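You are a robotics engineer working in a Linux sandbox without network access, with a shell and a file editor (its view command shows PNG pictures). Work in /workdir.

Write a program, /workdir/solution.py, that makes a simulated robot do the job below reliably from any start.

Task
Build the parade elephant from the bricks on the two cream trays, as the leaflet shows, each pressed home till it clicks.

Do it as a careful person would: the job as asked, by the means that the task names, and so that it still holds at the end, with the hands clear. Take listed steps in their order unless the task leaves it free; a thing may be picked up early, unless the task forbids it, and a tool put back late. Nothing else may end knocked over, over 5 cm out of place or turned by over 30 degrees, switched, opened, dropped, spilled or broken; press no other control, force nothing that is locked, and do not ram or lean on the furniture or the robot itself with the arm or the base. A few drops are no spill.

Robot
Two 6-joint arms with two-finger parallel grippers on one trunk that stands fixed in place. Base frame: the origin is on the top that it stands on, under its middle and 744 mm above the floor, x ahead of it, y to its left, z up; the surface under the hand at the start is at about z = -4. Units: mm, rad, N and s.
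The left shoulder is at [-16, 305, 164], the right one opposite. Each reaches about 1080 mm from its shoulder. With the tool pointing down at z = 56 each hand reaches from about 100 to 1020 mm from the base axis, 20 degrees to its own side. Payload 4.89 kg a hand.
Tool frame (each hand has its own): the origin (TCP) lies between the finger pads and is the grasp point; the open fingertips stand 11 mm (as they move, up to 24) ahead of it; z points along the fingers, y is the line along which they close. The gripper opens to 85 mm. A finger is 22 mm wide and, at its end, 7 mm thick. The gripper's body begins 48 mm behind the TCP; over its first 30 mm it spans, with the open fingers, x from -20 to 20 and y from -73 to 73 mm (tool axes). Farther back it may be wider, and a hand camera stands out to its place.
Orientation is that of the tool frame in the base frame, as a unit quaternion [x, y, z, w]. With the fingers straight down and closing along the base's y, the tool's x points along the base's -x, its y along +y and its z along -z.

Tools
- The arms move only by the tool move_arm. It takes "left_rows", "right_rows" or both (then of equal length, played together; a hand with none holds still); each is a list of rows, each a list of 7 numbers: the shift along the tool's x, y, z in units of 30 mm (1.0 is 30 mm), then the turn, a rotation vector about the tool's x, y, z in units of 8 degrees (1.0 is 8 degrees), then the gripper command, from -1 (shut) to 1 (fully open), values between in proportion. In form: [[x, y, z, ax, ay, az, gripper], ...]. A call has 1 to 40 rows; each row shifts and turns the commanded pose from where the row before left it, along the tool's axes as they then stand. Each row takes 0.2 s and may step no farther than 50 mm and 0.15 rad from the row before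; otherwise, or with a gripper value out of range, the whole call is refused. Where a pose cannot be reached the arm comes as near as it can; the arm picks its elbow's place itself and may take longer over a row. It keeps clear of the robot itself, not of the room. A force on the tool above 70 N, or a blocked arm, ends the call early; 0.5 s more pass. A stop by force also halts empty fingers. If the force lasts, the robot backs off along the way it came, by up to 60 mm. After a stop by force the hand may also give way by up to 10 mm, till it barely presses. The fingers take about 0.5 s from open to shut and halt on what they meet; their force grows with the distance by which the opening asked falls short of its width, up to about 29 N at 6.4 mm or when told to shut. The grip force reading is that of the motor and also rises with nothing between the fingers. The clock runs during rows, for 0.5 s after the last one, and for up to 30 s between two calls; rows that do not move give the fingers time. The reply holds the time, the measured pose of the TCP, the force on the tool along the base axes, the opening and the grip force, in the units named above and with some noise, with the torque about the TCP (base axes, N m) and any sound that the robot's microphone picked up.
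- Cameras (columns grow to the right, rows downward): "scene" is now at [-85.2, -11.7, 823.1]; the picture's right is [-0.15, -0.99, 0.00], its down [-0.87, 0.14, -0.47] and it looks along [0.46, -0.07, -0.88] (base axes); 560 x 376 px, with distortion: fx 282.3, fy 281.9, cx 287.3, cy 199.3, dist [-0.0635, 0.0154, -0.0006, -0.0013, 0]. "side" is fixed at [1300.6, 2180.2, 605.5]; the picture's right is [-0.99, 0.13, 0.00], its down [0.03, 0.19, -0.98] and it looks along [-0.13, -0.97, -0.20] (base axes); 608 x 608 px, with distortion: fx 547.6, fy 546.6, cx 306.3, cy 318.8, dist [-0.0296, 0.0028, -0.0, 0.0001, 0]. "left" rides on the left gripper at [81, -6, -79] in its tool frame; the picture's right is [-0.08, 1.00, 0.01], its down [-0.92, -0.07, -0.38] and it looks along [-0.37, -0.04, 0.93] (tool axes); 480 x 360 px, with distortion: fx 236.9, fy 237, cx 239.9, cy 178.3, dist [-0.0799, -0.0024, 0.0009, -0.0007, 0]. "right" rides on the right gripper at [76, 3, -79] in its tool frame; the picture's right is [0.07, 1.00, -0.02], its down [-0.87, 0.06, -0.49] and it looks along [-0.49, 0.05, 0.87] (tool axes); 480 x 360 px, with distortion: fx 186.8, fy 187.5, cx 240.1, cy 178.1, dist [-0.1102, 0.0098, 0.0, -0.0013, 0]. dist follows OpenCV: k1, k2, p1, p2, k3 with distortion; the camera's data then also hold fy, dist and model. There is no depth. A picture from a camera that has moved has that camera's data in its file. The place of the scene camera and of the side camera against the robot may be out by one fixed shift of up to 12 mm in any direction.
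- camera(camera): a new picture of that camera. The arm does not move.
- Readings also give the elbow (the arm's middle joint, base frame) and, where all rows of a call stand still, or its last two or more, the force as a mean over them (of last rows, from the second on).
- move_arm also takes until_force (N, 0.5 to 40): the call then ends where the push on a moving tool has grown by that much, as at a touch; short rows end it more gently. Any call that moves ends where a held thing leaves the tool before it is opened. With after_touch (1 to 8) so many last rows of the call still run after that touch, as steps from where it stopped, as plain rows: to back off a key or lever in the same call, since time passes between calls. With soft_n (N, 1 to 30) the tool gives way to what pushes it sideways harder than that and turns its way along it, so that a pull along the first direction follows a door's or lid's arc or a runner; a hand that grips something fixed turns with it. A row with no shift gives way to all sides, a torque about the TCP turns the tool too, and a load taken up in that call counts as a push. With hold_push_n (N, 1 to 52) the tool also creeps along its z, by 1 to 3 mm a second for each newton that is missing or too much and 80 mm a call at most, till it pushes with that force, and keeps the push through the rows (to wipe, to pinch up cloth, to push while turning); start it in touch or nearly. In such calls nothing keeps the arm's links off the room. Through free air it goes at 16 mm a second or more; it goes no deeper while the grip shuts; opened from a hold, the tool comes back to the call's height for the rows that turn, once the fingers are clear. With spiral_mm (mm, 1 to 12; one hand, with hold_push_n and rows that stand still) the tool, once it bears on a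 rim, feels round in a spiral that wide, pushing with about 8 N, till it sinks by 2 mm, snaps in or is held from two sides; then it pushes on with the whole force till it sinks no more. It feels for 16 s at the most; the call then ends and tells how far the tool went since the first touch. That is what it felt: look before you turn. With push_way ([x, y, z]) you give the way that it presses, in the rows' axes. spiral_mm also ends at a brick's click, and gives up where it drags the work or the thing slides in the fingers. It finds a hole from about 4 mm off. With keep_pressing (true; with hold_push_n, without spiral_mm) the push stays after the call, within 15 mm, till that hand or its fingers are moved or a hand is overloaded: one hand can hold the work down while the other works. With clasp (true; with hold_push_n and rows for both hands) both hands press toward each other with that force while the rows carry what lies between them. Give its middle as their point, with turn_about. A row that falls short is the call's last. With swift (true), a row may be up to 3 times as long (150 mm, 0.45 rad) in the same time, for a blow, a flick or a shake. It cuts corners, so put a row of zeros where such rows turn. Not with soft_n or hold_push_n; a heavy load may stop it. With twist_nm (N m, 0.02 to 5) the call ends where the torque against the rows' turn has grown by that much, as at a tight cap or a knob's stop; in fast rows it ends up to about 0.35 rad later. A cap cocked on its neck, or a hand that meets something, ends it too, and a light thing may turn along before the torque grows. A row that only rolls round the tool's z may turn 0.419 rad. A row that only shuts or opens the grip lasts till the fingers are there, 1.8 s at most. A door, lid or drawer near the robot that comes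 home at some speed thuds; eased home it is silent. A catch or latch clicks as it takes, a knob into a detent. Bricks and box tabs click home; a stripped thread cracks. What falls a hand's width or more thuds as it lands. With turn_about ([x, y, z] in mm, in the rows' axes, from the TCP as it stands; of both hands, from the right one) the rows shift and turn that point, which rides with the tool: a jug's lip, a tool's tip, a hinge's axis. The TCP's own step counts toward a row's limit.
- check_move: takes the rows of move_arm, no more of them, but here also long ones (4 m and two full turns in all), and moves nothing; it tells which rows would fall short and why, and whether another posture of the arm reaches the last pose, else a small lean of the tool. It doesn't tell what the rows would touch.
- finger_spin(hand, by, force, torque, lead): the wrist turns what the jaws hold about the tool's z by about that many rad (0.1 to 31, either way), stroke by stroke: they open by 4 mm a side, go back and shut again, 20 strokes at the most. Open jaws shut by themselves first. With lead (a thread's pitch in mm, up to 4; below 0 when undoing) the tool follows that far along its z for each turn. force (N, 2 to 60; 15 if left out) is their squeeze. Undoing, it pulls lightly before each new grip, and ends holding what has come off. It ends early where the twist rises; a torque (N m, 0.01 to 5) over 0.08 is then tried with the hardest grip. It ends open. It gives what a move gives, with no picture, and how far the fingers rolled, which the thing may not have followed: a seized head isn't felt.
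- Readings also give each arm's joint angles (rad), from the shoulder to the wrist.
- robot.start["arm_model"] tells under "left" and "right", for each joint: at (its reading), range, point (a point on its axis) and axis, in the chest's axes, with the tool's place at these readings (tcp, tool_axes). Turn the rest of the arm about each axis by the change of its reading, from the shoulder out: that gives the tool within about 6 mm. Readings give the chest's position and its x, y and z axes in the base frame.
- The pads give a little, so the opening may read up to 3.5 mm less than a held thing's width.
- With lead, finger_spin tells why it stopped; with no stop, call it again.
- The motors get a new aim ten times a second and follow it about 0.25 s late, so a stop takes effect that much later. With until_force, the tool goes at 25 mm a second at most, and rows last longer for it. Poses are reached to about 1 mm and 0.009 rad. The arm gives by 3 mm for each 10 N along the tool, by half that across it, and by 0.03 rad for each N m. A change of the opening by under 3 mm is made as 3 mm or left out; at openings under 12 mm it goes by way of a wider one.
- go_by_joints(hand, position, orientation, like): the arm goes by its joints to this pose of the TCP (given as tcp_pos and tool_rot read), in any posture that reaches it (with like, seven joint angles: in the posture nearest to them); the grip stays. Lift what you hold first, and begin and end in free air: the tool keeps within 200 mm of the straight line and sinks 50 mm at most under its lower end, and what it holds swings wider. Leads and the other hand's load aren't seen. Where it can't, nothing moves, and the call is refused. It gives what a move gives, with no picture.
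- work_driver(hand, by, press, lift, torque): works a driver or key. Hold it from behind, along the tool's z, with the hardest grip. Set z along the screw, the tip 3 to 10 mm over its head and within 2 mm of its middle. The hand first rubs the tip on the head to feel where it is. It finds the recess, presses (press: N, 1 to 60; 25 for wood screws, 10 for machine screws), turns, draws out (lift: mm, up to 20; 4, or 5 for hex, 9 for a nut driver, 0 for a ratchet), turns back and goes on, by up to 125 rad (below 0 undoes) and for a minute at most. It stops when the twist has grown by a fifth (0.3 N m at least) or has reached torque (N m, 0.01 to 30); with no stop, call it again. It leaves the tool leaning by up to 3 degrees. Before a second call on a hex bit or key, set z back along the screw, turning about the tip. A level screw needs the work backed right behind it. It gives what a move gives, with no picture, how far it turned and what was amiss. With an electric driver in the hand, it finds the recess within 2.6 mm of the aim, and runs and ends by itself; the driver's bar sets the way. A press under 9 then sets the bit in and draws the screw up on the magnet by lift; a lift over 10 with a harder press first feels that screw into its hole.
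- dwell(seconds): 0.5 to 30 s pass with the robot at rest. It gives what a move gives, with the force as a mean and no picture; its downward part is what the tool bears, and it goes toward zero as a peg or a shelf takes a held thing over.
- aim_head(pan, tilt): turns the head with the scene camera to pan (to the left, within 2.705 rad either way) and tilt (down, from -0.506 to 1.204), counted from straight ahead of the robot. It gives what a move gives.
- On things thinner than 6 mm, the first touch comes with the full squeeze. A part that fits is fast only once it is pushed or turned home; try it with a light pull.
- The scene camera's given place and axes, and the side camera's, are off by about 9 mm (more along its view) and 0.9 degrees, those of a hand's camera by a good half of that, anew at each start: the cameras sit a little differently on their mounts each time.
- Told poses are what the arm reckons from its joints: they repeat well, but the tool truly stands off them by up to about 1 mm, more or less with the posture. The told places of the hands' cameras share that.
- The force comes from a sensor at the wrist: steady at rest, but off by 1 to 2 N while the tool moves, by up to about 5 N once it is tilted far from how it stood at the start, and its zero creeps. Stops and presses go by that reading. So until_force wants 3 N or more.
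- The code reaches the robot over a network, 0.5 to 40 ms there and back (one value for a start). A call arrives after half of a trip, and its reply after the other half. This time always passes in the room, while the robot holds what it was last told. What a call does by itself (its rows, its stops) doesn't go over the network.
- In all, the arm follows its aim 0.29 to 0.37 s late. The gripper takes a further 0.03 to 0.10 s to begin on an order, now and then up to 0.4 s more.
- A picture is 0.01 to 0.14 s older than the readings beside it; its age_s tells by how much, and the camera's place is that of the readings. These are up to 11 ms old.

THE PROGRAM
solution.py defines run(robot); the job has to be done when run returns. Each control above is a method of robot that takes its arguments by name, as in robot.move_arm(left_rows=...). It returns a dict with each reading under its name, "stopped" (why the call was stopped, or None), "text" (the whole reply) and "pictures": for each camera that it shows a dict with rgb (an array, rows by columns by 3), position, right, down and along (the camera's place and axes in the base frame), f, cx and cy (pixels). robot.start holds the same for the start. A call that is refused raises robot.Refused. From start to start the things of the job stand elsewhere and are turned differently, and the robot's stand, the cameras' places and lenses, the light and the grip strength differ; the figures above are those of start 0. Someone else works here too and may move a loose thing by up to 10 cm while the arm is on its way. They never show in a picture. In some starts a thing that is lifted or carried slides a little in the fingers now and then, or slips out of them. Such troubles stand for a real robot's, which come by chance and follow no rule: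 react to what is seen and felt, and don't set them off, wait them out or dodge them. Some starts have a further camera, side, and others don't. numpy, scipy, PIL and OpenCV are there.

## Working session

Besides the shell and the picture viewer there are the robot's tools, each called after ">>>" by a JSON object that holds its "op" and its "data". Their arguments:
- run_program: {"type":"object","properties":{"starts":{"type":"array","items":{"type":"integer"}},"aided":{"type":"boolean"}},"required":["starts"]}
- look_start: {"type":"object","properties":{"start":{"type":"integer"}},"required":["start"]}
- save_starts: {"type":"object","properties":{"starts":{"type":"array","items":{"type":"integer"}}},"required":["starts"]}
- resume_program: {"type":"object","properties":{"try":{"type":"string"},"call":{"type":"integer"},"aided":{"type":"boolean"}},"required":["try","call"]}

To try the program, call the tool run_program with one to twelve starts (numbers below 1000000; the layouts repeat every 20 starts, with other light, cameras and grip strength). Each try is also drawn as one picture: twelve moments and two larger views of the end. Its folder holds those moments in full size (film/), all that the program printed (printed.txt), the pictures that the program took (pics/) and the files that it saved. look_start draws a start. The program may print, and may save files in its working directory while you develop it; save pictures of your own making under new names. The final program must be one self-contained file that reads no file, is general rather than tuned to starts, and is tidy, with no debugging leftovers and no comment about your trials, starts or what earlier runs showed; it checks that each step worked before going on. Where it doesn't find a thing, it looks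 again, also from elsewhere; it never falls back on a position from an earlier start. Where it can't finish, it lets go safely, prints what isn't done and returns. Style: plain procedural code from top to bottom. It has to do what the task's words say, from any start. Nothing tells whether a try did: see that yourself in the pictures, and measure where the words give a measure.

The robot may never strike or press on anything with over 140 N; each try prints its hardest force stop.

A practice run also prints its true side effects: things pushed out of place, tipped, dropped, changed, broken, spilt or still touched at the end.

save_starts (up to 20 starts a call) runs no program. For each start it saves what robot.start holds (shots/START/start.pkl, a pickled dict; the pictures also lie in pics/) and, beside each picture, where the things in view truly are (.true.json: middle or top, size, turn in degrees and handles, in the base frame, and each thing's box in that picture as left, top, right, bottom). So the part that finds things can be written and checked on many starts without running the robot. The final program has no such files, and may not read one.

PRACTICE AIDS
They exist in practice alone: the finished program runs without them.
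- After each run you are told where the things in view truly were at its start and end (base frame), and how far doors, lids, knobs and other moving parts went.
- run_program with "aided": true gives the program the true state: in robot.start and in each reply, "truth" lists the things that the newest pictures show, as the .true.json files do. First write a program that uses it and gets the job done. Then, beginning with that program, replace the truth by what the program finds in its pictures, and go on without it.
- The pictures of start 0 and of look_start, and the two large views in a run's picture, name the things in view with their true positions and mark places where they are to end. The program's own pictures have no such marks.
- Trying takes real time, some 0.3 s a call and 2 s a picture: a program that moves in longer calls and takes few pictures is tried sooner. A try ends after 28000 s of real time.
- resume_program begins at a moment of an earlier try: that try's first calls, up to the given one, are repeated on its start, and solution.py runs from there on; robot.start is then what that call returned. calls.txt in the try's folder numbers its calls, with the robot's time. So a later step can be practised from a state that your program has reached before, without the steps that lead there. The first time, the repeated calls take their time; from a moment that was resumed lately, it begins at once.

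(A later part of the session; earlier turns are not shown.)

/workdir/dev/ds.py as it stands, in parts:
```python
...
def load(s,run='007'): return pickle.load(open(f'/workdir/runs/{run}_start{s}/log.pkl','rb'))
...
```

>>> {"op": "run_program", "data": {"starts": [0], "aided": true}}

```text
start 0: the program ran to its end; ended at 203 s after 188 calls; force stops 0; side effects: none; picture: runs/008_start0/film.png
truly, at the start (base frame, mm): green base plate middle [304.0, -105.0, 1.0], turned -11.0 degrees; grey two-by-two brick middle [223.0, 271.0, 12.0], turned 7.0 degrees; grey two-by-two brick middle [436.0, 178.0, 12.0], turned 153.0 degrees; grey two-by-two brick middle [203.0, -395.0, 12.0], turned -5.0 degrees; grey two-by-two brick middle [363.0, 72.0, 12.0], turned -31.0 degrees; grey two-by-two brick middle [431.0, -382.0, 12.0], turned 32.0 degrees; grey two-by-two brick middle [341.0, 289.0, 12.0], turned -154.0 degrees; grey two-by-six brick middle [379.0, -464.0, 12.0], turned 112.0 degrees; grey two-by-two brick middle [42.0, 73.0, 8.0], turned -4.0 degrees; red two-by-four brick middle [335.0, -281.0, 12.0], turned 37.0 degrees; grey two-by-two sloped brick middle [217.0, -317.0, 12.0], turned -179.0 degrees; grey two-by-four brick middle [434.0, 263.0, 12.0], turned -174.0 degrees; pink two-by-two sloped brick middle [242.0, -434.0, 12.0], turned -135.0 degrees; pink two-by-two sloped brick middle [361.0, -352.0, 12.0], turned -4.0 degrees; grey two-by-two sloped brick middle [237.0, 131.0, 12.0], turned 128.0 degrees; yellow two-by-two brick middle [351.0, 147.0, 12.0], turned -8.0 degrees
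truly, at the end (base frame, mm): green base plate middle [304.0, -105.0, 1.0], turned -11.0 degrees; grey two-by-two brick middle [223.0, 271.0, 12.0], turned 7.0 degrees; grey two-by-two brick middle [436.0, 178.0, 12.0], turned 153.0 degrees; grey two-by-two brick middle [203.0, -395.0, 12.0], turned -5.0 degrees; grey two-by-two brick middle [363.0, 72.0, 12.0], turned -31.0 degrees; grey two-by-two brick middle [431.0, -382.0, 12.0], turned 32.0 degrees; grey two-by-two brick middle [341.0, 289.0, 12.0], turned -154.0 degrees; grey two-by-six brick middle [379.0, -464.0, 12.0], turned 112.0 degrees; grey two-by-two brick middle [42.0, 73.0, 8.0], turned -4.0 degrees; red two-by-four brick middle [335.0, -281.0, 12.0], turned 37.0 degrees; grey two-by-two sloped brick middle [217.0, -317.0, 12.0], turned -179.0 degrees; grey two-by-four brick middle [434.0, 263.0, 12.0], turned -174.0 degrees; pink two-by-two sloped brick middle [242.0, -434.0, 12.0], turned -135.0 degrees; pink two-by-two sloped brick middle [361.0, -352.0, 12.0], turned -4.0 degrees; grey two-by-two sloped brick middle [237.0, 131.0, 12.0], turned 128.0 degrees; yellow two-by-two brick middle [351.0, 147.0, 12.0], turned -8.0 degrees
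```

```bash
cd /workdir; cat runs/008_start0/out.txt | sed 's/  */ /g' | grep -v stopped| cut -c1-220
```

```text
fast 
 [[ 0.2 0.4 0.1 0.4 0.6 0.7 0.8 1.4 1.3 1.7 1.7 2. 2.5]
 [ 0.1 0. 0.1 -0.1 -0.3 -0.2 -0.1 -0.3 -0.3 -0.2 -0.5 -0.3 -0.3]
 [ 0.1 -0.2 -0.3 0.6 -0.3 -0.2 0. 0.2 0.2 -0.2 -0.2 0. 0.1]]
slow 
 [[ 0.4 0.1 0.1 0.4 0.3 1.1 1.1 1. 1.7 1.6 1.6 2.7 2.6]
 [ 0.3 -0.1 0. 0.1 0. -0.2 0. 0.1 -0.1 0.1 0. -0.2 -0.1]
 [ 0.4 -0.2 0.1 0.5 0.4 0.1 -0.2 0.7 -0.1 -0.5 0.6 0.5 0.5]]
uf 
 [[ 0.5 0.6 0.6 0.8 0.8 0.7 0.9 1.5 1.6 1.6 1.9 1.9 2.1]
 [ 0. 0.2 0.1 0. -0.1 0. 0. -0.2 -0.1 0.1 0.1 -0.1 0. ]
 [ 0.3 0.1 0.3 0. -0.4 0.6 0.2 0. -0.2 -0.1 0.4 -0.1 0. ]]
big 
 [[ 0.5 0. 0.5 0.4 1. 1.5 0.9 0.9 2. 1.9 2.3 2.1 2.3]
 [ 0.3 0. -0.3 -0.2 -0.4 0.3 -0.1 0.2 -0.1 -0.1 -0.4 -0.4 -0.4]
 [ 0.1 0.2 0. 0.5 -0.2 0.4 0. 0. -0.1 0.2 0. -0.1 0.3]]
walk
 [[ 2.2 2.2 2.2 2.2 3.3 3.3 3.3 3.3 3.3 4.7 4.6 4.6 4.6 4.6 5.5 5.5 5.5 5.5 5.5 6.6 6.6 6.6 6.6 5.6 5.6 5.6 5.6 5.6 4.5 4.4 4.4 4.4 4.4 4.4 3.5 3.5 3.5 3.5 2.4 2.6]
 [-0.4 -0.4 -0.4 -0.4 -0.7 -0.7 -0.7 -0.7 -0.7 0.3 0.3 0.3 0.3 0.3 -0.1 -0.2 -0.1 -0.2 -0.2 -0.2 -0.2 -0.2 -0.2 0. 0. 0. 0. 0. 0.3 0.3 0.3 0.3 0.3 0.3 0.3 0.3 0.3 0.3 -0.6 -0.5]
 [ 0.5 0.5 0.5 0.5 0.5 0.6 0.6 0.6 0.6 0.5 0.5 0.6 0.5 0.5 0.6 0.6 0.6 0.6 0.6 0.5 0.6 0.6 0.6 0.4 0.4 0.3 0.4 0.4 0.4 0.3 0.3 0.3 0.3 0.3 0.4 0.3 0.3 0.3 0.4 0.4]]
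walkz
 [[ 2.6 2.6 2.7 2.7 2.7 2.7 2.7 2.5 2.5 2.6 2.6 2.6 2.7 2.7 2.9 2.9 2.9 2.7 2.7 2.7 2.8 2.8 2.6 2.7 2.7]
 [-0.5 -0.5 -0.6 -0.6 -0.4 -0.4 -0.4 -0.5 -0.5 -0.4 -0.4 -0.4 -0.2 -0.2 -0.4 -0.4 -0.4 -0.4 -0.5 -0.4 -0.4 -0.4 -0.4 -0.4 -0.4]
 [ 0.4 0.4 -0.6 -0.5 -1.8 -1.7 -1.7 -2.8 -2.8 -3.7 -3.7 -3.7 -4.7 -4.6 -5.7 -5.6 -5.7 -6.9 -6.9 -7.8 -7.8 -7.8 -8.9 -8.9 -8.9]]
touch [440.7 -60.2 19. ] e [ 0.7 -0.2 1.9] w 32.8 0.6 F [-0.9, 1.0, 6.3] [-0.02, 0.04, 0.01] t 177.2 None {}
touch [280.8 189.4 22.6] e [ 0.8 -0.6 1.8] w 32.8 0.9 F [-1.0, 0.8, 6.9] [0.0, 0.08, 0.03] t 186.7 None {}
touch [280.2 33.2 33. ] e [0.2 0.2 1.9] w 9.2 0.3 F [-1.2, 1.3, 6.8] [-0.01, 0.02, 0.01] t 194.6 None {}
touch [ 303.9 -105.2 29.4] e [-0.1 -0.2 2. ] w 32.5 0.6 F [-0.5, 1.3, 6.0] [0.03, 0.07, -0.03] t 202.6 None {}
```

```bash
cd /workdir && ls && ls dev runs
```

```text
dev
pics
runs
shots
solution.py
start0
dev:
base.py
cal007.pkl
ds.py
geo.py
mont.py
p1_model.py
t1.py
t2.py
t3.py
t4.py
tr.py

runs:
002_start0
003_start0
004_start0
005_start0
006_start0
007_start0
007_start1
007_start13
007_start15
007_start17
007_start18
007_start19
007_start2
007_start4
007_start6
007_start7
007_start9
008_start0
```

```bash
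cd /workdir && cat dev/p1_model.py
```

```text
"""Builds the leaflet's parade elephant on the green plate.

The hand cameras are calibrated on the plate.  Parts are found, and measured in the fingers,
by fitting drawings of their known shapes to the pictures.  Units: mm, degrees, N.
"""
import functools
import itertools

import cv2
import numpy as np
from scipy.optimize import least_squares
from scipy.spatial import ConvexHull
from scipy.spatial.transform import Rotation

# ---------------------------------------------------------------- the kit and the leaflet

PITCH, BRICK, THIN = 16.0, 19.2, 6.4
STUD_HEIGHT, STUD_RADIUS, HOLE_RADIUS = 4.5, 4.3, 3.1
SLOPE_LIP = 5.0
TRAY_FLOOR, TRAY_RIM = 4.0, 16.0

# kind: colour, studs along x, studs along y, height, whether it slopes down toward +x
KINDS = {
    'base': ('green', 10, 6, 6.0, False),
    'grey 2x2': ('grey', 2, 2, BRICK, False),
    'grey 2x4': ('grey', 4, 2, BRICK, False),
    'grey 2x6': ('grey', 6, 2, BRICK, False),
    'grey slope': ('grey', 2, 2, BRICK, True),
    'pink slope': ('pink', 2, 2, BRICK, True),
    'red 2x4': ('red', 4, 2, BRICK, False),
    'yellow 2x2': ('yellow', 2, 2, BRICK, False),
    'red plate': ('red', 2, 2, THIN, False),
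    'orange plate': ('orange', 4, 2, THIN, False),
}

# leaflet step, kind, middle in studs from the plate's middle, layer, turn on the plate
LEAFLET = [
    (2, 'grey 2x2', -3, 0, 0, 0), (2, 'grey 2x2', 1, 0, 0, 0), (2, 'grey 2x2', 4, 0, 0, 0),
    (3, 'grey 2x2', -3, 0, 1, 0), (3, 'grey 2x2', 1, 0, 1, 0), (3, 'grey 2x2', 4, 0, 1, 0),
    (4, 'grey 2x2', 4, 0, 2, 0), (4, 'grey 2x6', -1, 0, 2, 0),
    (5, 'red 2x4', -1, 0, 3, 90),
    (6, 'grey 2x4', 3, 0, 3, 0), (6, 'grey slope', -3, 0, 3, 180),
    (7, 'pink slope', 2, -1, 4, -90), (7, 'pink slope', 2, 1, 4, 90),
    (8, 'yellow 2x2', -1, 0, 4, 0), (8, 'grey slope', 4, 0, 4, 0),
    (9, 'red plate', 2, 0, 5, 0), (9, 'orange plate', -1, 0, 5, 90),
]

# ---------------------------------------------------------------- geometry


def frame(position=(0, 0, 0), turn=(0, 0, 0)):
    """4x4 pose from a position and a rotation vector."""
    pose = np.eye(4)
    pose[:3, :3] = cv2.Rodrigues(np.radians(np.array(turn, float)))[0]
    pose[:3, 3] = position
    return pose


def turn_of(pose):
    return Rotation.from_matrix(pose[:3, :3]).as_rotvec(degrees=True)


def yaw_of(pose):
    return np.degrees(np.arctan2(pose[1, 0], pose[0, 0]))


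def wrap(angle, period=360.0):
    return (angle + period / 2) % period - period / 2


def apply(pose, points):
    return np.asarray(points, float) @ pose[:3, :3].T + pose[:3, 3]


inv, norm = np.linalg.inv, np.linalg.norm


def box(xs, ys, zs):
    return np.array(list(itertools.product(xs, ys, zs)), float)


def planes_of(corners):
    return np.unique(ConvexHull(corners).equations.round(6) + 0.0, axis=0)


@functools.cache
def shape(kind):
    """Corners, face planes and stud feet of a part; its origin is the middle of its underside."""
    _, nx, ny, height, sloped = KINDS[kind]
    a, b = nx * PITCH / 2 - 0.1, ny * PITCH / 2 - 0.1
    corners = box((-a, a), (-b, b), (0, height))
    studs = box((np.arange(nx) - (nx - 1) / 2) * PITCH, (np.arange(ny) - (ny - 1) / 2) * PITCH, [height])
    if sloped:
        corners = np.vstack([box([-a], (-b, b), (0, height)), box([0], (-b, b), [height]),
                             box([a], (-b, b), (0, SLOPE_LIP))])
        studs = studs[studs[:, 0] < 0]
    return corners, planes_of(corners), studs


def tip_ahead(opening):
    """How far the fingertips stand ahead of the TCP."""
    return np.sqrt(57.1 ** 2 - (opening / 2 - 4.9) ** 2) - 32.9


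def gripper_solids(opening):
    """Corners of the convex pieces of the gripper, in the tool frame."""
    y, tip = opening / 2, tip_ahead(opening)
    finger = np.vstack([box((-11, 11), (y, y + 7.5), [tip]), box((-11, 11), (y, y + 15), (tip - 20, tip - 38))])
    links = np.vstack([box((-19.5, 19.5), (y + 1, y + 31), [tip - 38]), box((-20, 20), (4, 73), [-78])])
    body = np.vstack([box((-20, 20), (-40, 40), [-48]), box((-40, 40), (-45, 45), [-80])])
    return [finger, finger * (1, -1, 1), links, links * (1, -1, 1), body]


def cast(planes, origin, rays):
    """Distance along each ray to a convex solid (inf where it misses), and the face met."""
    slope = rays @ planes[:, :3].T.astype(np.float32)
    slope[slope == 0] = 1e-9
    reach = -(planes[:, :3] @ origin + planes[:, 3]).astype(np.float32) / slope
    entries = np.where(slope < 0, reach, -np.inf)
    near, far = entries.max(-1), np.where(slope > 0, reach, np.inf).min(-1)
    return np.where((near < far) & (near > 0), near, np.inf), entries.argmax(-1)


# ---------------------------------------------------------------- drawing parts and fitting them to pictures

SHADES = 14
FINE = 3


def project(view, points):
    p = apply(inv(view['pose']), points)
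    depth = np.maximum(p[..., 2], 0.5 * np.hypot(p[..., 0], p[..., 1]) + 1e-6)
    x, y = p[..., 0] / depth, p[..., 1] / depth
    fx, fy, cx, cy, k1, k2, p1, p2, k3 = view['lens']
    r2 = x * x + y * y
    radial = 1 + r2 * (k1 + r2 * (k2 + r2 * k3))
    return np.stack([fx * (x * radial + 2 * p1 * x * y + p2 * (r2 + 2 * x * x)) + cx,
                     fy * (y * radial + 2 * p2 * x * y + p1 * (r2 + 2 * y * y)) + cy], -1)


@functools.cache
def pixel_rays(lens, rows, columns):
    fx, fy, cx, cy = lens[:4]
    grid = np.dstack(np.meshgrid(np.arange(columns), np.arange(rows))).astype(float).reshape(-1, 1, 2)
    flat = cv2.undistortPointsIter(grid, np.array([[fx, 0, cx], [0, fy, cy], [0, 0, 1]]), np.array(lens[4:]),
                                   None, None, (cv2.TERM_CRITERIA_COUNT, 40, 0))
    return np.dstack([flat.reshape(rows, columns, 2), np.ones((rows, columns))]).astype(np.float32)


def grow(mask, pixels):
    disc = cv2.getStructuringElement(cv2.MORPH_ELLIPSE, (2 * pixels + 1, 2 * pixels + 1))
    return cv2.dilate(mask.astype(np.uint8), disc) > 0


def smooth(image, sigma):
    return cv2.GaussianBlur(image.astype(np.float32), (0, 0), sigma).reshape(image.shape)


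def make_view(picture, tool, opening, correction, blur):
    """A hand camera's picture with its corrected pose and the pixels that the gripper leaves free."""
    told = frame(picture['position'])
    told[:3, :3] = Rotation.from_matrix(np.array([picture[k] for k in ('right', 'down', 'along')]).T).as_matrix()
    lens = (picture['f'], picture.get('fy', picture['f']), picture['cx'], picture['cy'], *picture.get('dist', [0] * 5))
    rgb = np.asarray(picture['rgb'], np.float32)
    rays = pixel_rays(lens, *rgb.shape[:2])
    mount = inv(tool) @ told @ correction
    coarse = rays[::2, ::2] @ mount[:3, :3].T.astype(np.float32)
    hidden = np.any([np.isfinite(cast(planes_of(solid), mount[:3, 3], coarse)[0])
                     for solid in gripper_solids(opening)], 0)
    hidden = cv2.resize(hidden.astype(np.uint8), rgb.shape[1::-1], interpolation=cv2.INTER_NEAREST)
    free = ~grow(hidden, 3) & (norm(rays[..., :2], axis=-1) < 1.55)
    return {'rgb': rgb, 'rays': rays, 'lens': lens, 'told': told, 'pose': told @ correction,
            'tool': tool, 'free': free, 'blur': blur}


def window(view, parts, margin):
    """The rows and columns of the picture that hold these parts, or None."""
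    pixels = np.vstack([project(view, apply(pose, shape(kind)[0] + (0, 0, lift)))
                        for kind, pose in parts for lift in (0, STUD_HEIGHT)])
    low = np.maximum(np.floor(pixels.min(0)) - margin, 0).astype(int)
    high = np.minimum(np.ceil(pixels.max(0)) + margin + 1, view['rgb'].shape[1::-1]).astype(int)
    return (slice(low[1], high[1]), slice(low[0], high[0])) if (high - low).min() > 2 else None


def cast_part(kind, origin, rays):
    """Distance and shade number (face, stud ring, hole, stud wall) for rays given in the part's frame."""
    _, planes, studs = shape(kind)
    depth, shade = cast(planes, origin, rays)
    foot = studs[0, 2]
    rise = np.where(np.abs(rays[..., 2]) < 1e-4, -1e-4, rays[..., 2])
    to_top, to_foot = (foot + STUD_HEIGHT - origin[2]) / rise, (foot - origin[2]) / rise
    flat = rays[..., :2]
    middle = origin[:2] + flat * ((to_top + to_foot) / 2)[..., None]
    stud = np.clip(np.round((middle - studs[0, :2]) / PITCH) * PITCH + studs[0, :2], studs[0, :2], studs[-1, :2])
    start = origin[:2] - stud
    a, b = (flat ** 2).sum(-1) + 1e-9, (flat * start).sum(-1)
    square = b * b - a * ((start ** 2).sum(-1) - STUD_RADIUS ** 2)
    root = np.sqrt(np.maximum(square, 0))
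    near = np.maximum((-b - root) / a, np.minimum(to_top, to_foot))
    met = (square > 0) & (near < np.minimum((-b + root) / a, np.maximum(to_top, to_foot))) & (near < depth) & (near > 0)
    entry = start[met] + flat[met] * near[met, None]
    floor = norm(start[met] + flat[met] * to_foot[met, None], axis=-1) < HOLE_RADIUS
    top = np.where(norm(entry, axis=-1) > HOLE_RADIUS, 7, 8 + floor)
    shade[met] = np.where(near[met] == to_top[met], top, 10 + (entry[:, 0] > 0) + 2 * (entry[:, 1] > 0))
    depth[met] = near[met]
    return depth, shade


def draw(view, parts, area, fine=FINE):
    """Label picture (0 is background) and depth of the parts in an area, with fine x fine samples a pixel."""
    rays = cv2.resize(view['rays'][area], None, fx=fine, fy=fine, interpolation=cv2.INTER_LINEAR)
    labels, depth = np.zeros(rays.shape[:2], int), np.full(rays.shape[:2], np.inf, np.float32)
    for number, (kind, pose) in enumerate(parts):
        own = window(view, [(kind, pose)], 5 if kind == 'base' else 2)
        if own is None:
            continue
        own = tuple(slice(max(o.start - w.start, 0) * fine, max(o.stop - w.start, 0) * fine) for o, w in zip(own, area))
        if labels[own].size:
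            camera = (inv(pose) @ view['pose']).astype(np.float32)
            distance, shade = cast_part(kind, camera[:3, 3], rays[own] @ camera[:3, :3].T)
            front = distance < depth[own]
            depth[own][front] = distance[front]
            labels[own][front] = 1 + number * SHADES + shade[front]
    return labels, depth


def paint(view, parts, area):
    """The parts drawn in the shades that suit the picture best: drawing, cover and depth."""
    labels, depth = draw(view, parts, area)
    seen, free = view['rgb'][area], view['free'][area]
    rows, columns = free.shape
    present = np.bincount(labels.ravel()) > 0
    present[0] = True
    count = present.sum()
    pixel = np.arange(rows * columns).reshape(rows, columns).repeat(FINE, 0).repeat(FINE, 1)
    share = np.bincount((pixel * count + (np.cumsum(present) - 1)[labels]).ravel(), minlength=rows * columns * count)
    share = smooth(share.reshape(rows, columns, count), view['blur']) / FINE ** 2
    cover = 1 - share[..., 0]
    outside = ((cover < 0.02) & free)[..., None]
    behind = ((smooth(seen * outside, 1.5) + 1e-3 * smooth(seen * outside, 5))
              / (smooth(outside, 1.5) + 1e-3 * smooth(outside, 5) + 1e-12))
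    drawing = behind * share[..., :1]
    used = free & (cover > 0.02)
    basis, wanted = share[used][:, 1:].astype(float), (seen - drawing)[used]
    if used.any():
        mean = wanted.sum(0) / basis.sum()
        shades = np.linalg.solve(basis.T @ basis + 0.3 * np.eye(count - 1), basis.T @ wanted + 0.3 * mean)
        drawing = drawing + share[..., 1:] @ shades.astype(np.float32)
    depth = cv2.erode(np.minimum(depth[FINE // 2::FINE, FINE // 2::FINE], 1e4), np.ones((5, 5), np.uint8))
    return drawing, cover, depth


def mismatch(view, parts, pivot):
    """Normal equations for a small move of the parts (shift and turn in the pivot's axes), and how alike they look."""
    area = window(view, parts, 7)
    if area is None:
        return np.zeros((6, 6)), np.zeros(6), 0.0
    drawing, cover, depth = paint(view, parts, area)
    used = view['free'][area] & (depth < 1e4)
    if used.sum() < 30:
        return np.zeros((6, 6)), np.zeros(6), 0.0
    points = apply(inv(pivot) @ view['pose'], view['rays'][area][used] * depth[used, None])
    pixels = project(view, apply(pivot, points))
    by_row, by_column = np.gradient(drawing, axis=(0, 1))
    stack = np.zeros(drawing.shape + (8,), np.float32)
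    for axis, step in enumerate(np.eye(6) * 0.01):
        flow = (project(view, apply(pivot @ frame(step[:3], step[3:]), points)) - pixels) / 0.01
        stack[used, :, axis] = -by_column[used] * flow[:, :1] - by_row[used] * flow[:, 1:]
    stack[used, :, 6], stack[used, :, 7] = view['rgb'][area][used], drawing[used]
    stack = stack.reshape(*used.shape, 24)
    detail = (stack[used] - smooth(stack, 2.0)[used] / smooth(used, 2.0)[used, None]).reshape(-1, 3, 8)
    detail -= GREY_DISCOUNT * detail.mean(1, keepdims=True)
    change, seen, drawn = detail[..., :6], detail[..., 6], detail[..., 7]
    error = ((seen - drawn) ** 2).sum(1)
    local = np.zeros(used.shape, np.float32)
    local[used] = error
    weight = 1 / (smooth(local, 2.0)[used] / smooth(used, 2.0)[used] + np.median(error) + 1)
    weighted = (change * weight[:, None, None]).reshape(-1, 6).astype(float)
    likeness = (seen * drawn).sum() / np.sqrt((seen ** 2).sum() * (drawn ** 2).sum() + 1e-6)
    return weighted.T @ change.reshape(-1, 6), weighted.T @ (seen - drawn).ravel(), likeness

GREY_DISCOUNT = 0.5
FLAT = (50, 50, 0, 0, 0, 50)
FREE = (50, 50, 50, 50, 50, 50)


def fit(views, parts, pose, leeway=FLAT, rounds=10):
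    """Moves a rigid group of parts, given in the frame pose, till it matches the views.

    leeway says how far each shift and turn may be expected to go.  Gives the pose and the likeness (1 at best).
    """
    stiffness = np.diag(1 / np.maximum(leeway, 1e-4) ** 2)
    moved, likeness = np.zeros(6), 0.0
    for _ in range(rounds):
        terms = [mismatch(view, [(kind, pose @ place) for kind, place in parts], pose) for view in views]
        normal, pull, likeness = (sum(term[i] for term in terms) for i in range(3))
        step = np.linalg.solve(normal + stiffness, pull - stiffness @ moved)
        step /= max(1.0, np.abs(step).max() / 3)
        pose, moved = pose @ frame(step[:3], step[3:]), moved + step
        if np.abs(step).max() < 0.03:
            break
    return pose, likeness / len(views)


def on_level(view, pixels, level):
    """Where the rays of these pixels (columns, rows) meet the height level."""
    rays = view['rays'][pixels[..., 1], pixels[..., 0]] @ view['pose'][:3, :3].T
    origin = view['pose'][:3, 3]
    return origin + rays * ((level - origin[2]) / np.minimum(rays[..., 2:], -0.05))
```

```bash
cd /workdir && cat dev/base.py dev/ds.py dev/t1.py dev/t3.py dev/tr.py dev/mont.py
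```

```text
import numpy as np, cv2, pickle
from scipy.spatial.transform import Rotation as Rot
DOWN=np.diag([-1.,1,-1])
S={}
LOG=[]
OUT=[]
def say(*a): OUT.append(' '.join(str(x) for x in a))
def pose(h):
    r=S['r']; return np.array(r[h+'_tcp_pos'],float),Rot.from_quat(r[h+'_tool_rot']).as_matrix()
def init(robot):
    S['r']=robot.start; S['robot']=robot
    for h in ('left','right'): S[h]=pose(h); S['g'+h]=1
def Rz(a): return Rot.from_euler('z',a,degrees=True).as_matrix()
def Ry(a): return Rot.from_euler('y',a,degrees=True).as_matrix()
def Rx(a): return Rot.from_euler('x',a,degrees=True).as_matrix()
def rows_to(p0,R0,p1,R1,g,step=45,ang=0.14):
    rv=Rot.from_matrix(R0.T@R1).as_rotvec()
    n=max(1,int(np.ceil(max(np.linalg.norm(p1-p0)/step,np.linalg.norm(rv)/ang))))
    out=[]
    for i in range(n):
        R=R0@Rot.from_rotvec(rv*i/n).as_matrix()
        out.append([*map(float,R.T@(p1-p0)/n/30),*map(float,np.degrees(rv)/n/8),float(g)])
    return out
STD={'stopped','text','time','pictures','truth','chest position','chest axes','head pan, tilt'}
def rep(h,tag):
    r=S['r']; q,Q=pose(h)
    say(tag,q,'e',np.round(q-S[h][0],1),'w',r[h+'_grip_width'],r[h+'_grip_force'],'F',r[h+'_contact_force'],r[h+'_moment'],'t',r['time'],r['stopped'] and r['stopped'][:200],{k:v for k,v in r.items() if k not in STD and not k.startswith(('left','right'))})
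def go(h,p,R=None,w=None,tag=None,**kw):
    p0,R0=S[h]; p=np.array(p,float)
    if R is None: R=R0
    if w is not None: S['g'+h]=w/42.5-1
    rows=rows_to(p0,R0,p,R,S['g'+h],kw.pop('step',45))
    for i in range(0,len(rows),40):
        S['r']=S['robot'].move_arm(**{h+'_rows':rows[i:i+40]},**kw)
    S[h]=(p,R)
    if S['r']['stopped']:
        d=(p-p0)/np.linalg.norm(p-p0)
        S[h]=(p0+d*(d@(pose(h)[0]-p0)),R)
    if tag or S['r']['stopped']: rep(h,tag)
def by(h,d,**kw): go(h,S[h][0]+d,**kw)
def still(h,n,tag=None,**kw):
    S['r']=S['robot'].move_arm(**{h+'_rows':[[0,0,0,0,0,0,S['g'+h]]]*n},**kw)
    if tag: rep(h,tag)
def grip(h,w,tag=None):
    S['g'+h]=w/42.5-1; still(h,1,tag)
def snap(c,tag=''):
    r=S['robot'].camera(camera=c); r['tag']=tag; r['cam']=c; r['read']={k:v for k,v in S['r'].items() if k not in('pictures','arm_model')}; LOG.append(r); return r['pictures'][c]
def dump():
    pickle.dump(LOG,open('log.pkl','wb')); open('out.txt','w').write('\n'.join(OUT))
import time,re
def chk(h,poses,g=0.0):
    p0,R0=S[h]; rows=[]
    for p,R in poses:
        p=np.array(p,float)
        rows.append([*map(float,R0.T@(p-p0)/30),*map(float,np.degrees(Rot.from_matrix(R0.T@R).as_rotvec())/8),g]); p0,R0=p,R
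    return S['robot'].check_move(**{h+'_rows':rows})['text']
def brief(t):
    m=re.search(r'\(row (\d+): (.*?); short by ([\d.]+) mm and ([\d.]+) rad; (.*)',t)
    if not m: return 'ok' if 'fall short' not in t else t
    return f"r{m[1]}:{m[2].split()[-1]}:{float(m[3]):.0f}{'' if m[5].startswith('no clear') else '*'}"
import pickle,numpy as np,cv2,time
from scipy.spatial.transform import Rotation
np.set_printoptions(precision=2,suppress=True,linewidth=200)
STARTS=(0,1,2,4,6,7,9,13,15,17,18,19)
def load(s,run='007'): return pickle.load(open(f'/workdir/runs/{run}_start{s}/log.pkl','rb'))
def toolof(r):
    h=r['cam']; T=np.eye(4); T[:3,3]=r['read'][h+'_tcp_pos']; T[:3,:3]=Rotation.from_quat(r['read'][h+'_tool_rot']).as_matrix(); return T
def viewof(M,r,corr=np.eye(4),blur=0.7):
    h=r['cam']; return M.make_view(r['pictures'][h],toolof(r),r['read'][h+'_grip_width'],corr,blur)
def show(a,k=3): return cv2.resize(np.clip(a,0,255).astype('uint8')[::-1,::-1,::-1],None,fx=k,fy=k,interpolation=cv2.INTER_NEAREST)
def pad(a,h,w):
    o=np.zeros((h,w,3),'uint8'); a=a[:h,:w]; o[:a.shape[0],:a.shape[1]]=a; return o
import p1_model as M
from p1_model import *
from ds import *
from mont import mont
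def coarse(v,z):
    r,g,b=np.moveaxis(smooth(v['rgb'],0.8),-1,0)
    m=((g>1.25*r+3)&(g>1.15*b+3)&v['free']).astype('uint8')
    cs=cv2.findContours(m,cv2.RETR_EXTERNAL,cv2.CHAIN_APPROX_NONE)[0]
    c=max(cs,key=cv2.contourArea)[:,0]
    (x,y),(a,b),t=cv2.minAreaRect(on_level(v,c,z+5)[:,:2].astype('f'))
    return frame((x,y,z),(0,0,t if a>b else t+90)),(a,b)
if __name__=='__main__':
  ims=[]
  for s,i in ((0,5),(7,4),(17,17)):
    r=load(s)[i]; v=viewof(M,r)
    P,sz=coarse(v,-4)
    t=time.time(); Q,l=fit([v],[('base',np.eye(4))],P,FREE,20); print(sz,P[:3,3],Q[:3,3],turn_of(inv(P)@Q),l,time.time()-t)
    a=window(v,[('base',Q)],7); d,c,_=paint(v,[('base',Q)],a)
    ims+=[pad(show(v['rgb']*(0.5+0.5*v['free'][...,None])+60*~v['free'][...,None],1),400,480),pad(show(v['rgb'][a]),400,480),pad(show(d),400,480)]
  mont(ims,3)
import p1_model as M,sys
from p1_model import *
from ds import *
from t1 import coarse
B=[('base',np.eye(4))]
def calib(V,Q,level=None):
    pts=shape('base')[2][::7]
    px=[project(v,apply(q,pts)) for v,q in zip(V,Q)]
    flip=[0 if abs(wrap(yaw_of(q)-yaw_of(Q[0])))<90 else 180 for q in Q]
    def res(x):
        C=frame(x[:3],x[3:6])
        r=[(project(dict(v,pose=v['told']@C),apply(frame(x[6:9],(0,0,x[9]+f)),pts))-p).ravel() for v,p,f in zip(V,px,flip)]
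        return np.concatenate(r+[x[:3]/30,x[3:6]/3]+([[10*(x[8]-level)]] if level is not None else []))
    o=least_squares(res,np.r_[np.zeros(6),Q[0][:3,3],yaw_of(Q[0])])
    return frame(o.x[:3],o.x[3:6]),frame(o.x[6:9],(0,0,o.x[9])),o
if __name__=='__main__':
  out={}
  for s in STARTS:
    L=load(s)
    for h in ('left','right'):
        R=[r for r in L if r['cam']==h and r['tag']=='plate']
        tr=lambda r:[t for t in r['truth'] if 'base' in t['name']][0]
        R=[r for r in R if tr(r)['centre']==tr(R[-1])['centre']]
        V=[viewof(M,r) for r in R]; F=[fit([v],B,coarse(v,-4)[0],FREE,15) for v in V]
        bl=(0.35,0.5,0.65,0.8,1.0,1.2); blur=bl[np.argmax([sum(mismatch(dict(v,blur=b),[('base',f[0])],f[0])[2] for v,f in zip(V[-2:],F[-2:])) for b in bl])]
        C,P,o=calib(V,[f[0] for f in F])
        V=[viewof(M,r,C,blur) for r in R]; F=[fit([v],B,P,FREE,6) for v in V]
        C,P,o=calib(V,[f[0] for f in F])
        V=[viewof(M,r,C,blur) for r in R]; G=[inv(P)@fit([v],B,P,FLAT,4)[0] for v in V]
        print(s,h[0],blur,o.x[:6],P[:3,3],'%.2f'%wrap(yaw_of(P),180),tr(R[-1])['centre'][:2],tr(R[-1])['foot_top_z'][0],'touch %.1f'%(R[-1]['touch'][2]-P[2,3]),'rms %.2f'%np.sqrt(np.mean(o.fun**2)),'l %.2f'%min(f[1] for f in F),np.array([norm(g[:3,3]) for g in G]))
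        out[s,h]=(C,blur,P)
  pickle.dump(out,open('cal007.pkl','wb'))
import json,glob,collections
def truth(i):
    d={}
    for f in glob.glob(f'/workdir/shots/{i}/pics/*.true.json'):
        for t in json.load(open(f))['things']:
            d[(t['name'],tuple(t['centre']))]=t
    return list(d.values())
if __name__=='__main__':
  for i in range(20):
    T=truth(i)
    c=collections.Counter(t['name'].replace('two-by-','2x').replace(' brick','').replace('two','2').replace('four','4').replace('six','6').replace(' sloped','s') for t in T)
    print(i,len(T),sorted(c.items()))
    for t in T:
        if 'brick' not in t['name'] or t['tilt'] : print('    ',t['name'],t['centre'],t['size'],t['yaw'],t['tilt'],t['foot_top_z'])
    print('    ',set(tuple(t['size']) for t in T), set(tuple(t['foot_top_z']) for t in T))
import sys,pickle,cv2,numpy as np
def mont(ims,n,path='/tmp/a.png'):
    ims=list(ims)
    while len(ims)%n: ims.append(np.zeros_like(ims[0]))
    cv2.imwrite(path,np.vstack([np.hstack(ims[i:i+n]) for i in range(0,len(ims),n)]))
if __name__=='__main__':
    L=pickle.load(open(sys.argv[1]+'/log.pkl','rb'))
    idx=eval(sys.argv[3]) if len(sys.argv)>3 else range(len(L))
    ims=[]
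    for i in idx:
        r=L[i]; im=r['pictures'][r['cam']]['rgb'][::-1,::-1,::-1].copy()
        cv2.putText(im,f"{i} {r['tag']}",(5,15),0,0.5,(0,255,255),1); ims.append(im)
    mont(ims,int(sys.argv[2]))
```

View /workdir/start0/pics/000_scene.png

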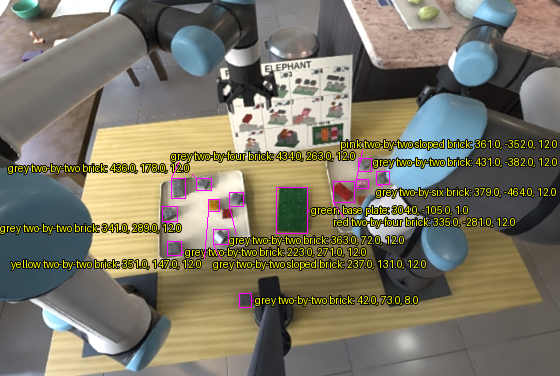

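```bash
cd /workdir && python3 dev/mont.py runs/007_start7 4 "[0,1,2,3,4,8,9,10,13,14,15,16]" && cat dev/t4.py && python3 - <<'E'
import pickle
L=pickle.load(open('/workdir/runs/007_start7/log.pkl','rb'))
for t in L[0]['truth']: print(t)
E
```

```text
import p1_model as M,sys
from p1_model import *
from ds import *
from mont import mont
cal=pickle.load(open('cal007.pkl','rb'))
def ortho(v,z,res=2):
    X,Y=np.meshgrid(np.arange(640,-60,-res),np.arange(600,-700,-res),indexing='ij')
    m=project(v,np.dstack([X,Y,np.full(X.shape,z)])).astype('f')
    return cv2.remap(v['rgb'],m,None,cv2.INTER_LINEAR),cv2.remap(v['free'].astype('uint8'),m,None,cv2.INTER_NEAREST)>0
im=np.full((700,1300,3),255,'uint8'); O=[]
col={'grey':(90,90,90),'red':(0,0,255),'pink':(255,0,255),'yellow':(0,200,230),'green':(0,150,0),'wood':(30,80,140),'tray':(255,200,0)}
def lc(c): l=np.log(c+5.); return np.array([l[...,0]-l[...,1],l[...,2]-l[...,1],l.mean(-1)]).T
def dot(d,n):
    cv2.circle(im,(int(250+d[0]*200),int(150-d[1]*250)),1,col[n],-1)
    cv2.circle(im,(int(1100+(d[1]-d[0])*400),int(150-d[2]*300)),1,col[n],-1) if d[1]-d[0]>-0.9 else 0
for s in STARTS:
    if s==13: continue
    L=load(s); os=[]; tc={'left':[],'right':[]}
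    for r in L:
        C,b,P=cal[s,r['cam']]; v=viewof(M,r,C,b)
        if r['tag']=='survey':
            o,k=ortho(v,P[2,3]+16); o[~k]=np.nan; os.append(o)
        def samp(p,rad):
            g=np.array(p)+box(np.linspace(-rad,rad,7),np.linspace(-rad,rad,7),[0]); u=project(v,g).round().astype(int)
            if (u<0).any() or (u>=[480,360]).any() or not v['free'][u[:,1],u[:,0]].all(): return None
            return np.median(v['rgb'][u[:,1],u[:,0]],0)
        T=r['truth']; bs=[t for t in T if 'base' not in t['name'] and t['foot_top_z'][0]>P[2,3]+3 and t['centre'][0]>160]
        tr=[]
        for sg in (1,-1):
            c=np.array([t['centre'] for t in bs if (t['centre'][1]-P[1,3])*sg>0])
            if len(c)<3: continue
            rng=np.random.default_rng(0)
            for w in rng.dirichlet(np.ones(len(c))*.4,30):
                p=w@c
                if norm(c-p,axis=1).min()>42:
                    x=samp(p-[0,0,12],3)
                    if x is not None: tr.append(lc(x))
        if len(tr)<4: continue
        ref=np.median(tr,0); tc[r['cam']].append(ref)
        for x in tr[::3]: dot(x-ref,'tray')
        for t in T:
            x=samp(t['centre'],9)
            if x is not None: dot(lc(x)-ref,t['name'].split()[0])
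        x=samp(P[:3,3]+[-125,0,0],10)
        if x is not None: dot(lc(x)-ref,'wood')
    if s<5: print(s,[(np.mean(x,0),np.std(x,0)) for x in tc.values()])
    if s in (1,6,7,18): O.append(np.nan_to_num(np.nanmedian(os,0)).astype('uint8')[:,:,::-1])
cv2.imwrite('/tmp/a.png',np.vstack([im,np.hstack(O[:2]),np.hstack(O[2:])]))
{'name': 'green base plate', 'centre': [230.0, -61.0, 5.0], 'size': [160.0, 96.0, 11.0], 'yaw': 5.0, 'tilt': 0, 'foot_top_z': [0.0, 11.0]}
{'name': 'grey two-by-two brick', 'centre': [289.0, -395.0, 16.0], 'size': [32.0, 32.0, 23.0], 'yaw': -4.0, 'tilt': 0, 'foot_top_z': [4.0, 27.0]}
{'name': 'grey two-by-two brick', 'centre': [212.0, -291.0, 16.0], 'size': [32.0, 32.0, 23.0], 'yaw': 30.0, 'tilt': 0, 'foot_top_z': [4.0, 27.0]}
{'name': 'grey two-by-two brick', 'centre': [449.0, 179.0, 16.0], 'size': [32.0, 32.0, 23.0], 'yaw': 168.0, 'tilt': 0, 'foot_top_z': [4.0, 27.0]}
{'name': 'grey two-by-two brick', 'centre': [239.0, -420.0, 16.0], 'size': [32.0, 32.0, 23.0], 'yaw': 103.0, 'tilt': 0, 'foot_top_z': [4.0, 27.0]}
{'name': 'grey two-by-two brick', 'centre': [352.0, -390.0, 16.0], 'size': [32.0, 32.0, 23.0], 'yaw': 88.0, 'tilt': 0, 'foot_top_z': [4.0, 27.0]}
{'name': 'grey two-by-two brick', 'centre': [314.0, 255.0, 16.0], 'size': [32.0, 32.0, 23.0], 'yaw': -52.0, 'tilt': 0, 'foot_top_z': [4.0, 27.0]}
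{'name': 'grey two-by-six brick', 'centre': [366.0, -269.0, 16.0], 'size': [96.0, 32.0, 23.0], 'yaw': -137.0, 'tilt': 0, 'foot_top_z': [4.0, 27.0]}
{'name': 'grey two-by-two brick', 'centre': [109.0, 173.0, 12.0], 'size': [32.0, 32.0, 23.0], 'yaw': 47.0, 'tilt': 0, 'foot_top_z': [0.0, 23.0]}
{'name': 'red two-by-four brick', 'centre': [280.0, -221.0, 16.0], 'size': [64.0, 32.0, 23.0], 'yaw': 95.0, 'tilt': 0, 'foot_top_z': [4.0, 27.0]}
{'name': 'grey two-by-two sloped brick', 'centre': [247.0, 248.0, 16.0], 'size': [32.0, 32.0, 23.0], 'yaw': -20.0, 'tilt': 0, 'foot_top_z': [4.0, 27.0]}
{'name': 'grey two-by-four brick', 'centre': [361.0, 307.0, 16.0], 'size': [64.0, 32.0, 23.0], 'yaw': -122.0, 'tilt': 0, 'foot_top_z': [4.0, 27.0]}
{'name': 'pink two-by-two sloped brick', 'centre': [427.0, 272.0, 16.0], 'size': [32.0, 32.0, 23.0], 'yaw': 144.0, 'tilt': 0, 'foot_top_z': [4.0, 27.0]}
{'name': 'pink two-by-two sloped brick', 'centre': [427.0, 352.0, 16.0], 'size': [32.0, 32.0, 23.0], 'yaw': 35.0, 'tilt': 0, 'foot_top_z': [4.0, 27.0]}
{'name': 'grey two-by-two sloped brick', 'centre': [238.0, 140.0, 16.0], 'size': [32.0, 32.0, 23.0], 'yaw': -90.0, 'tilt': 0, 'foot_top_z': [4.0, 27.0]}
{'name': 'yellow two-by-two brick', 'centre': [222.0, -349.0, 16.0], 'size': [32.0, 32.0, 23.0], 'yaw': -91.0, 'tilt': 0, 'foot_top_z': [4.0, 27.0]}
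```

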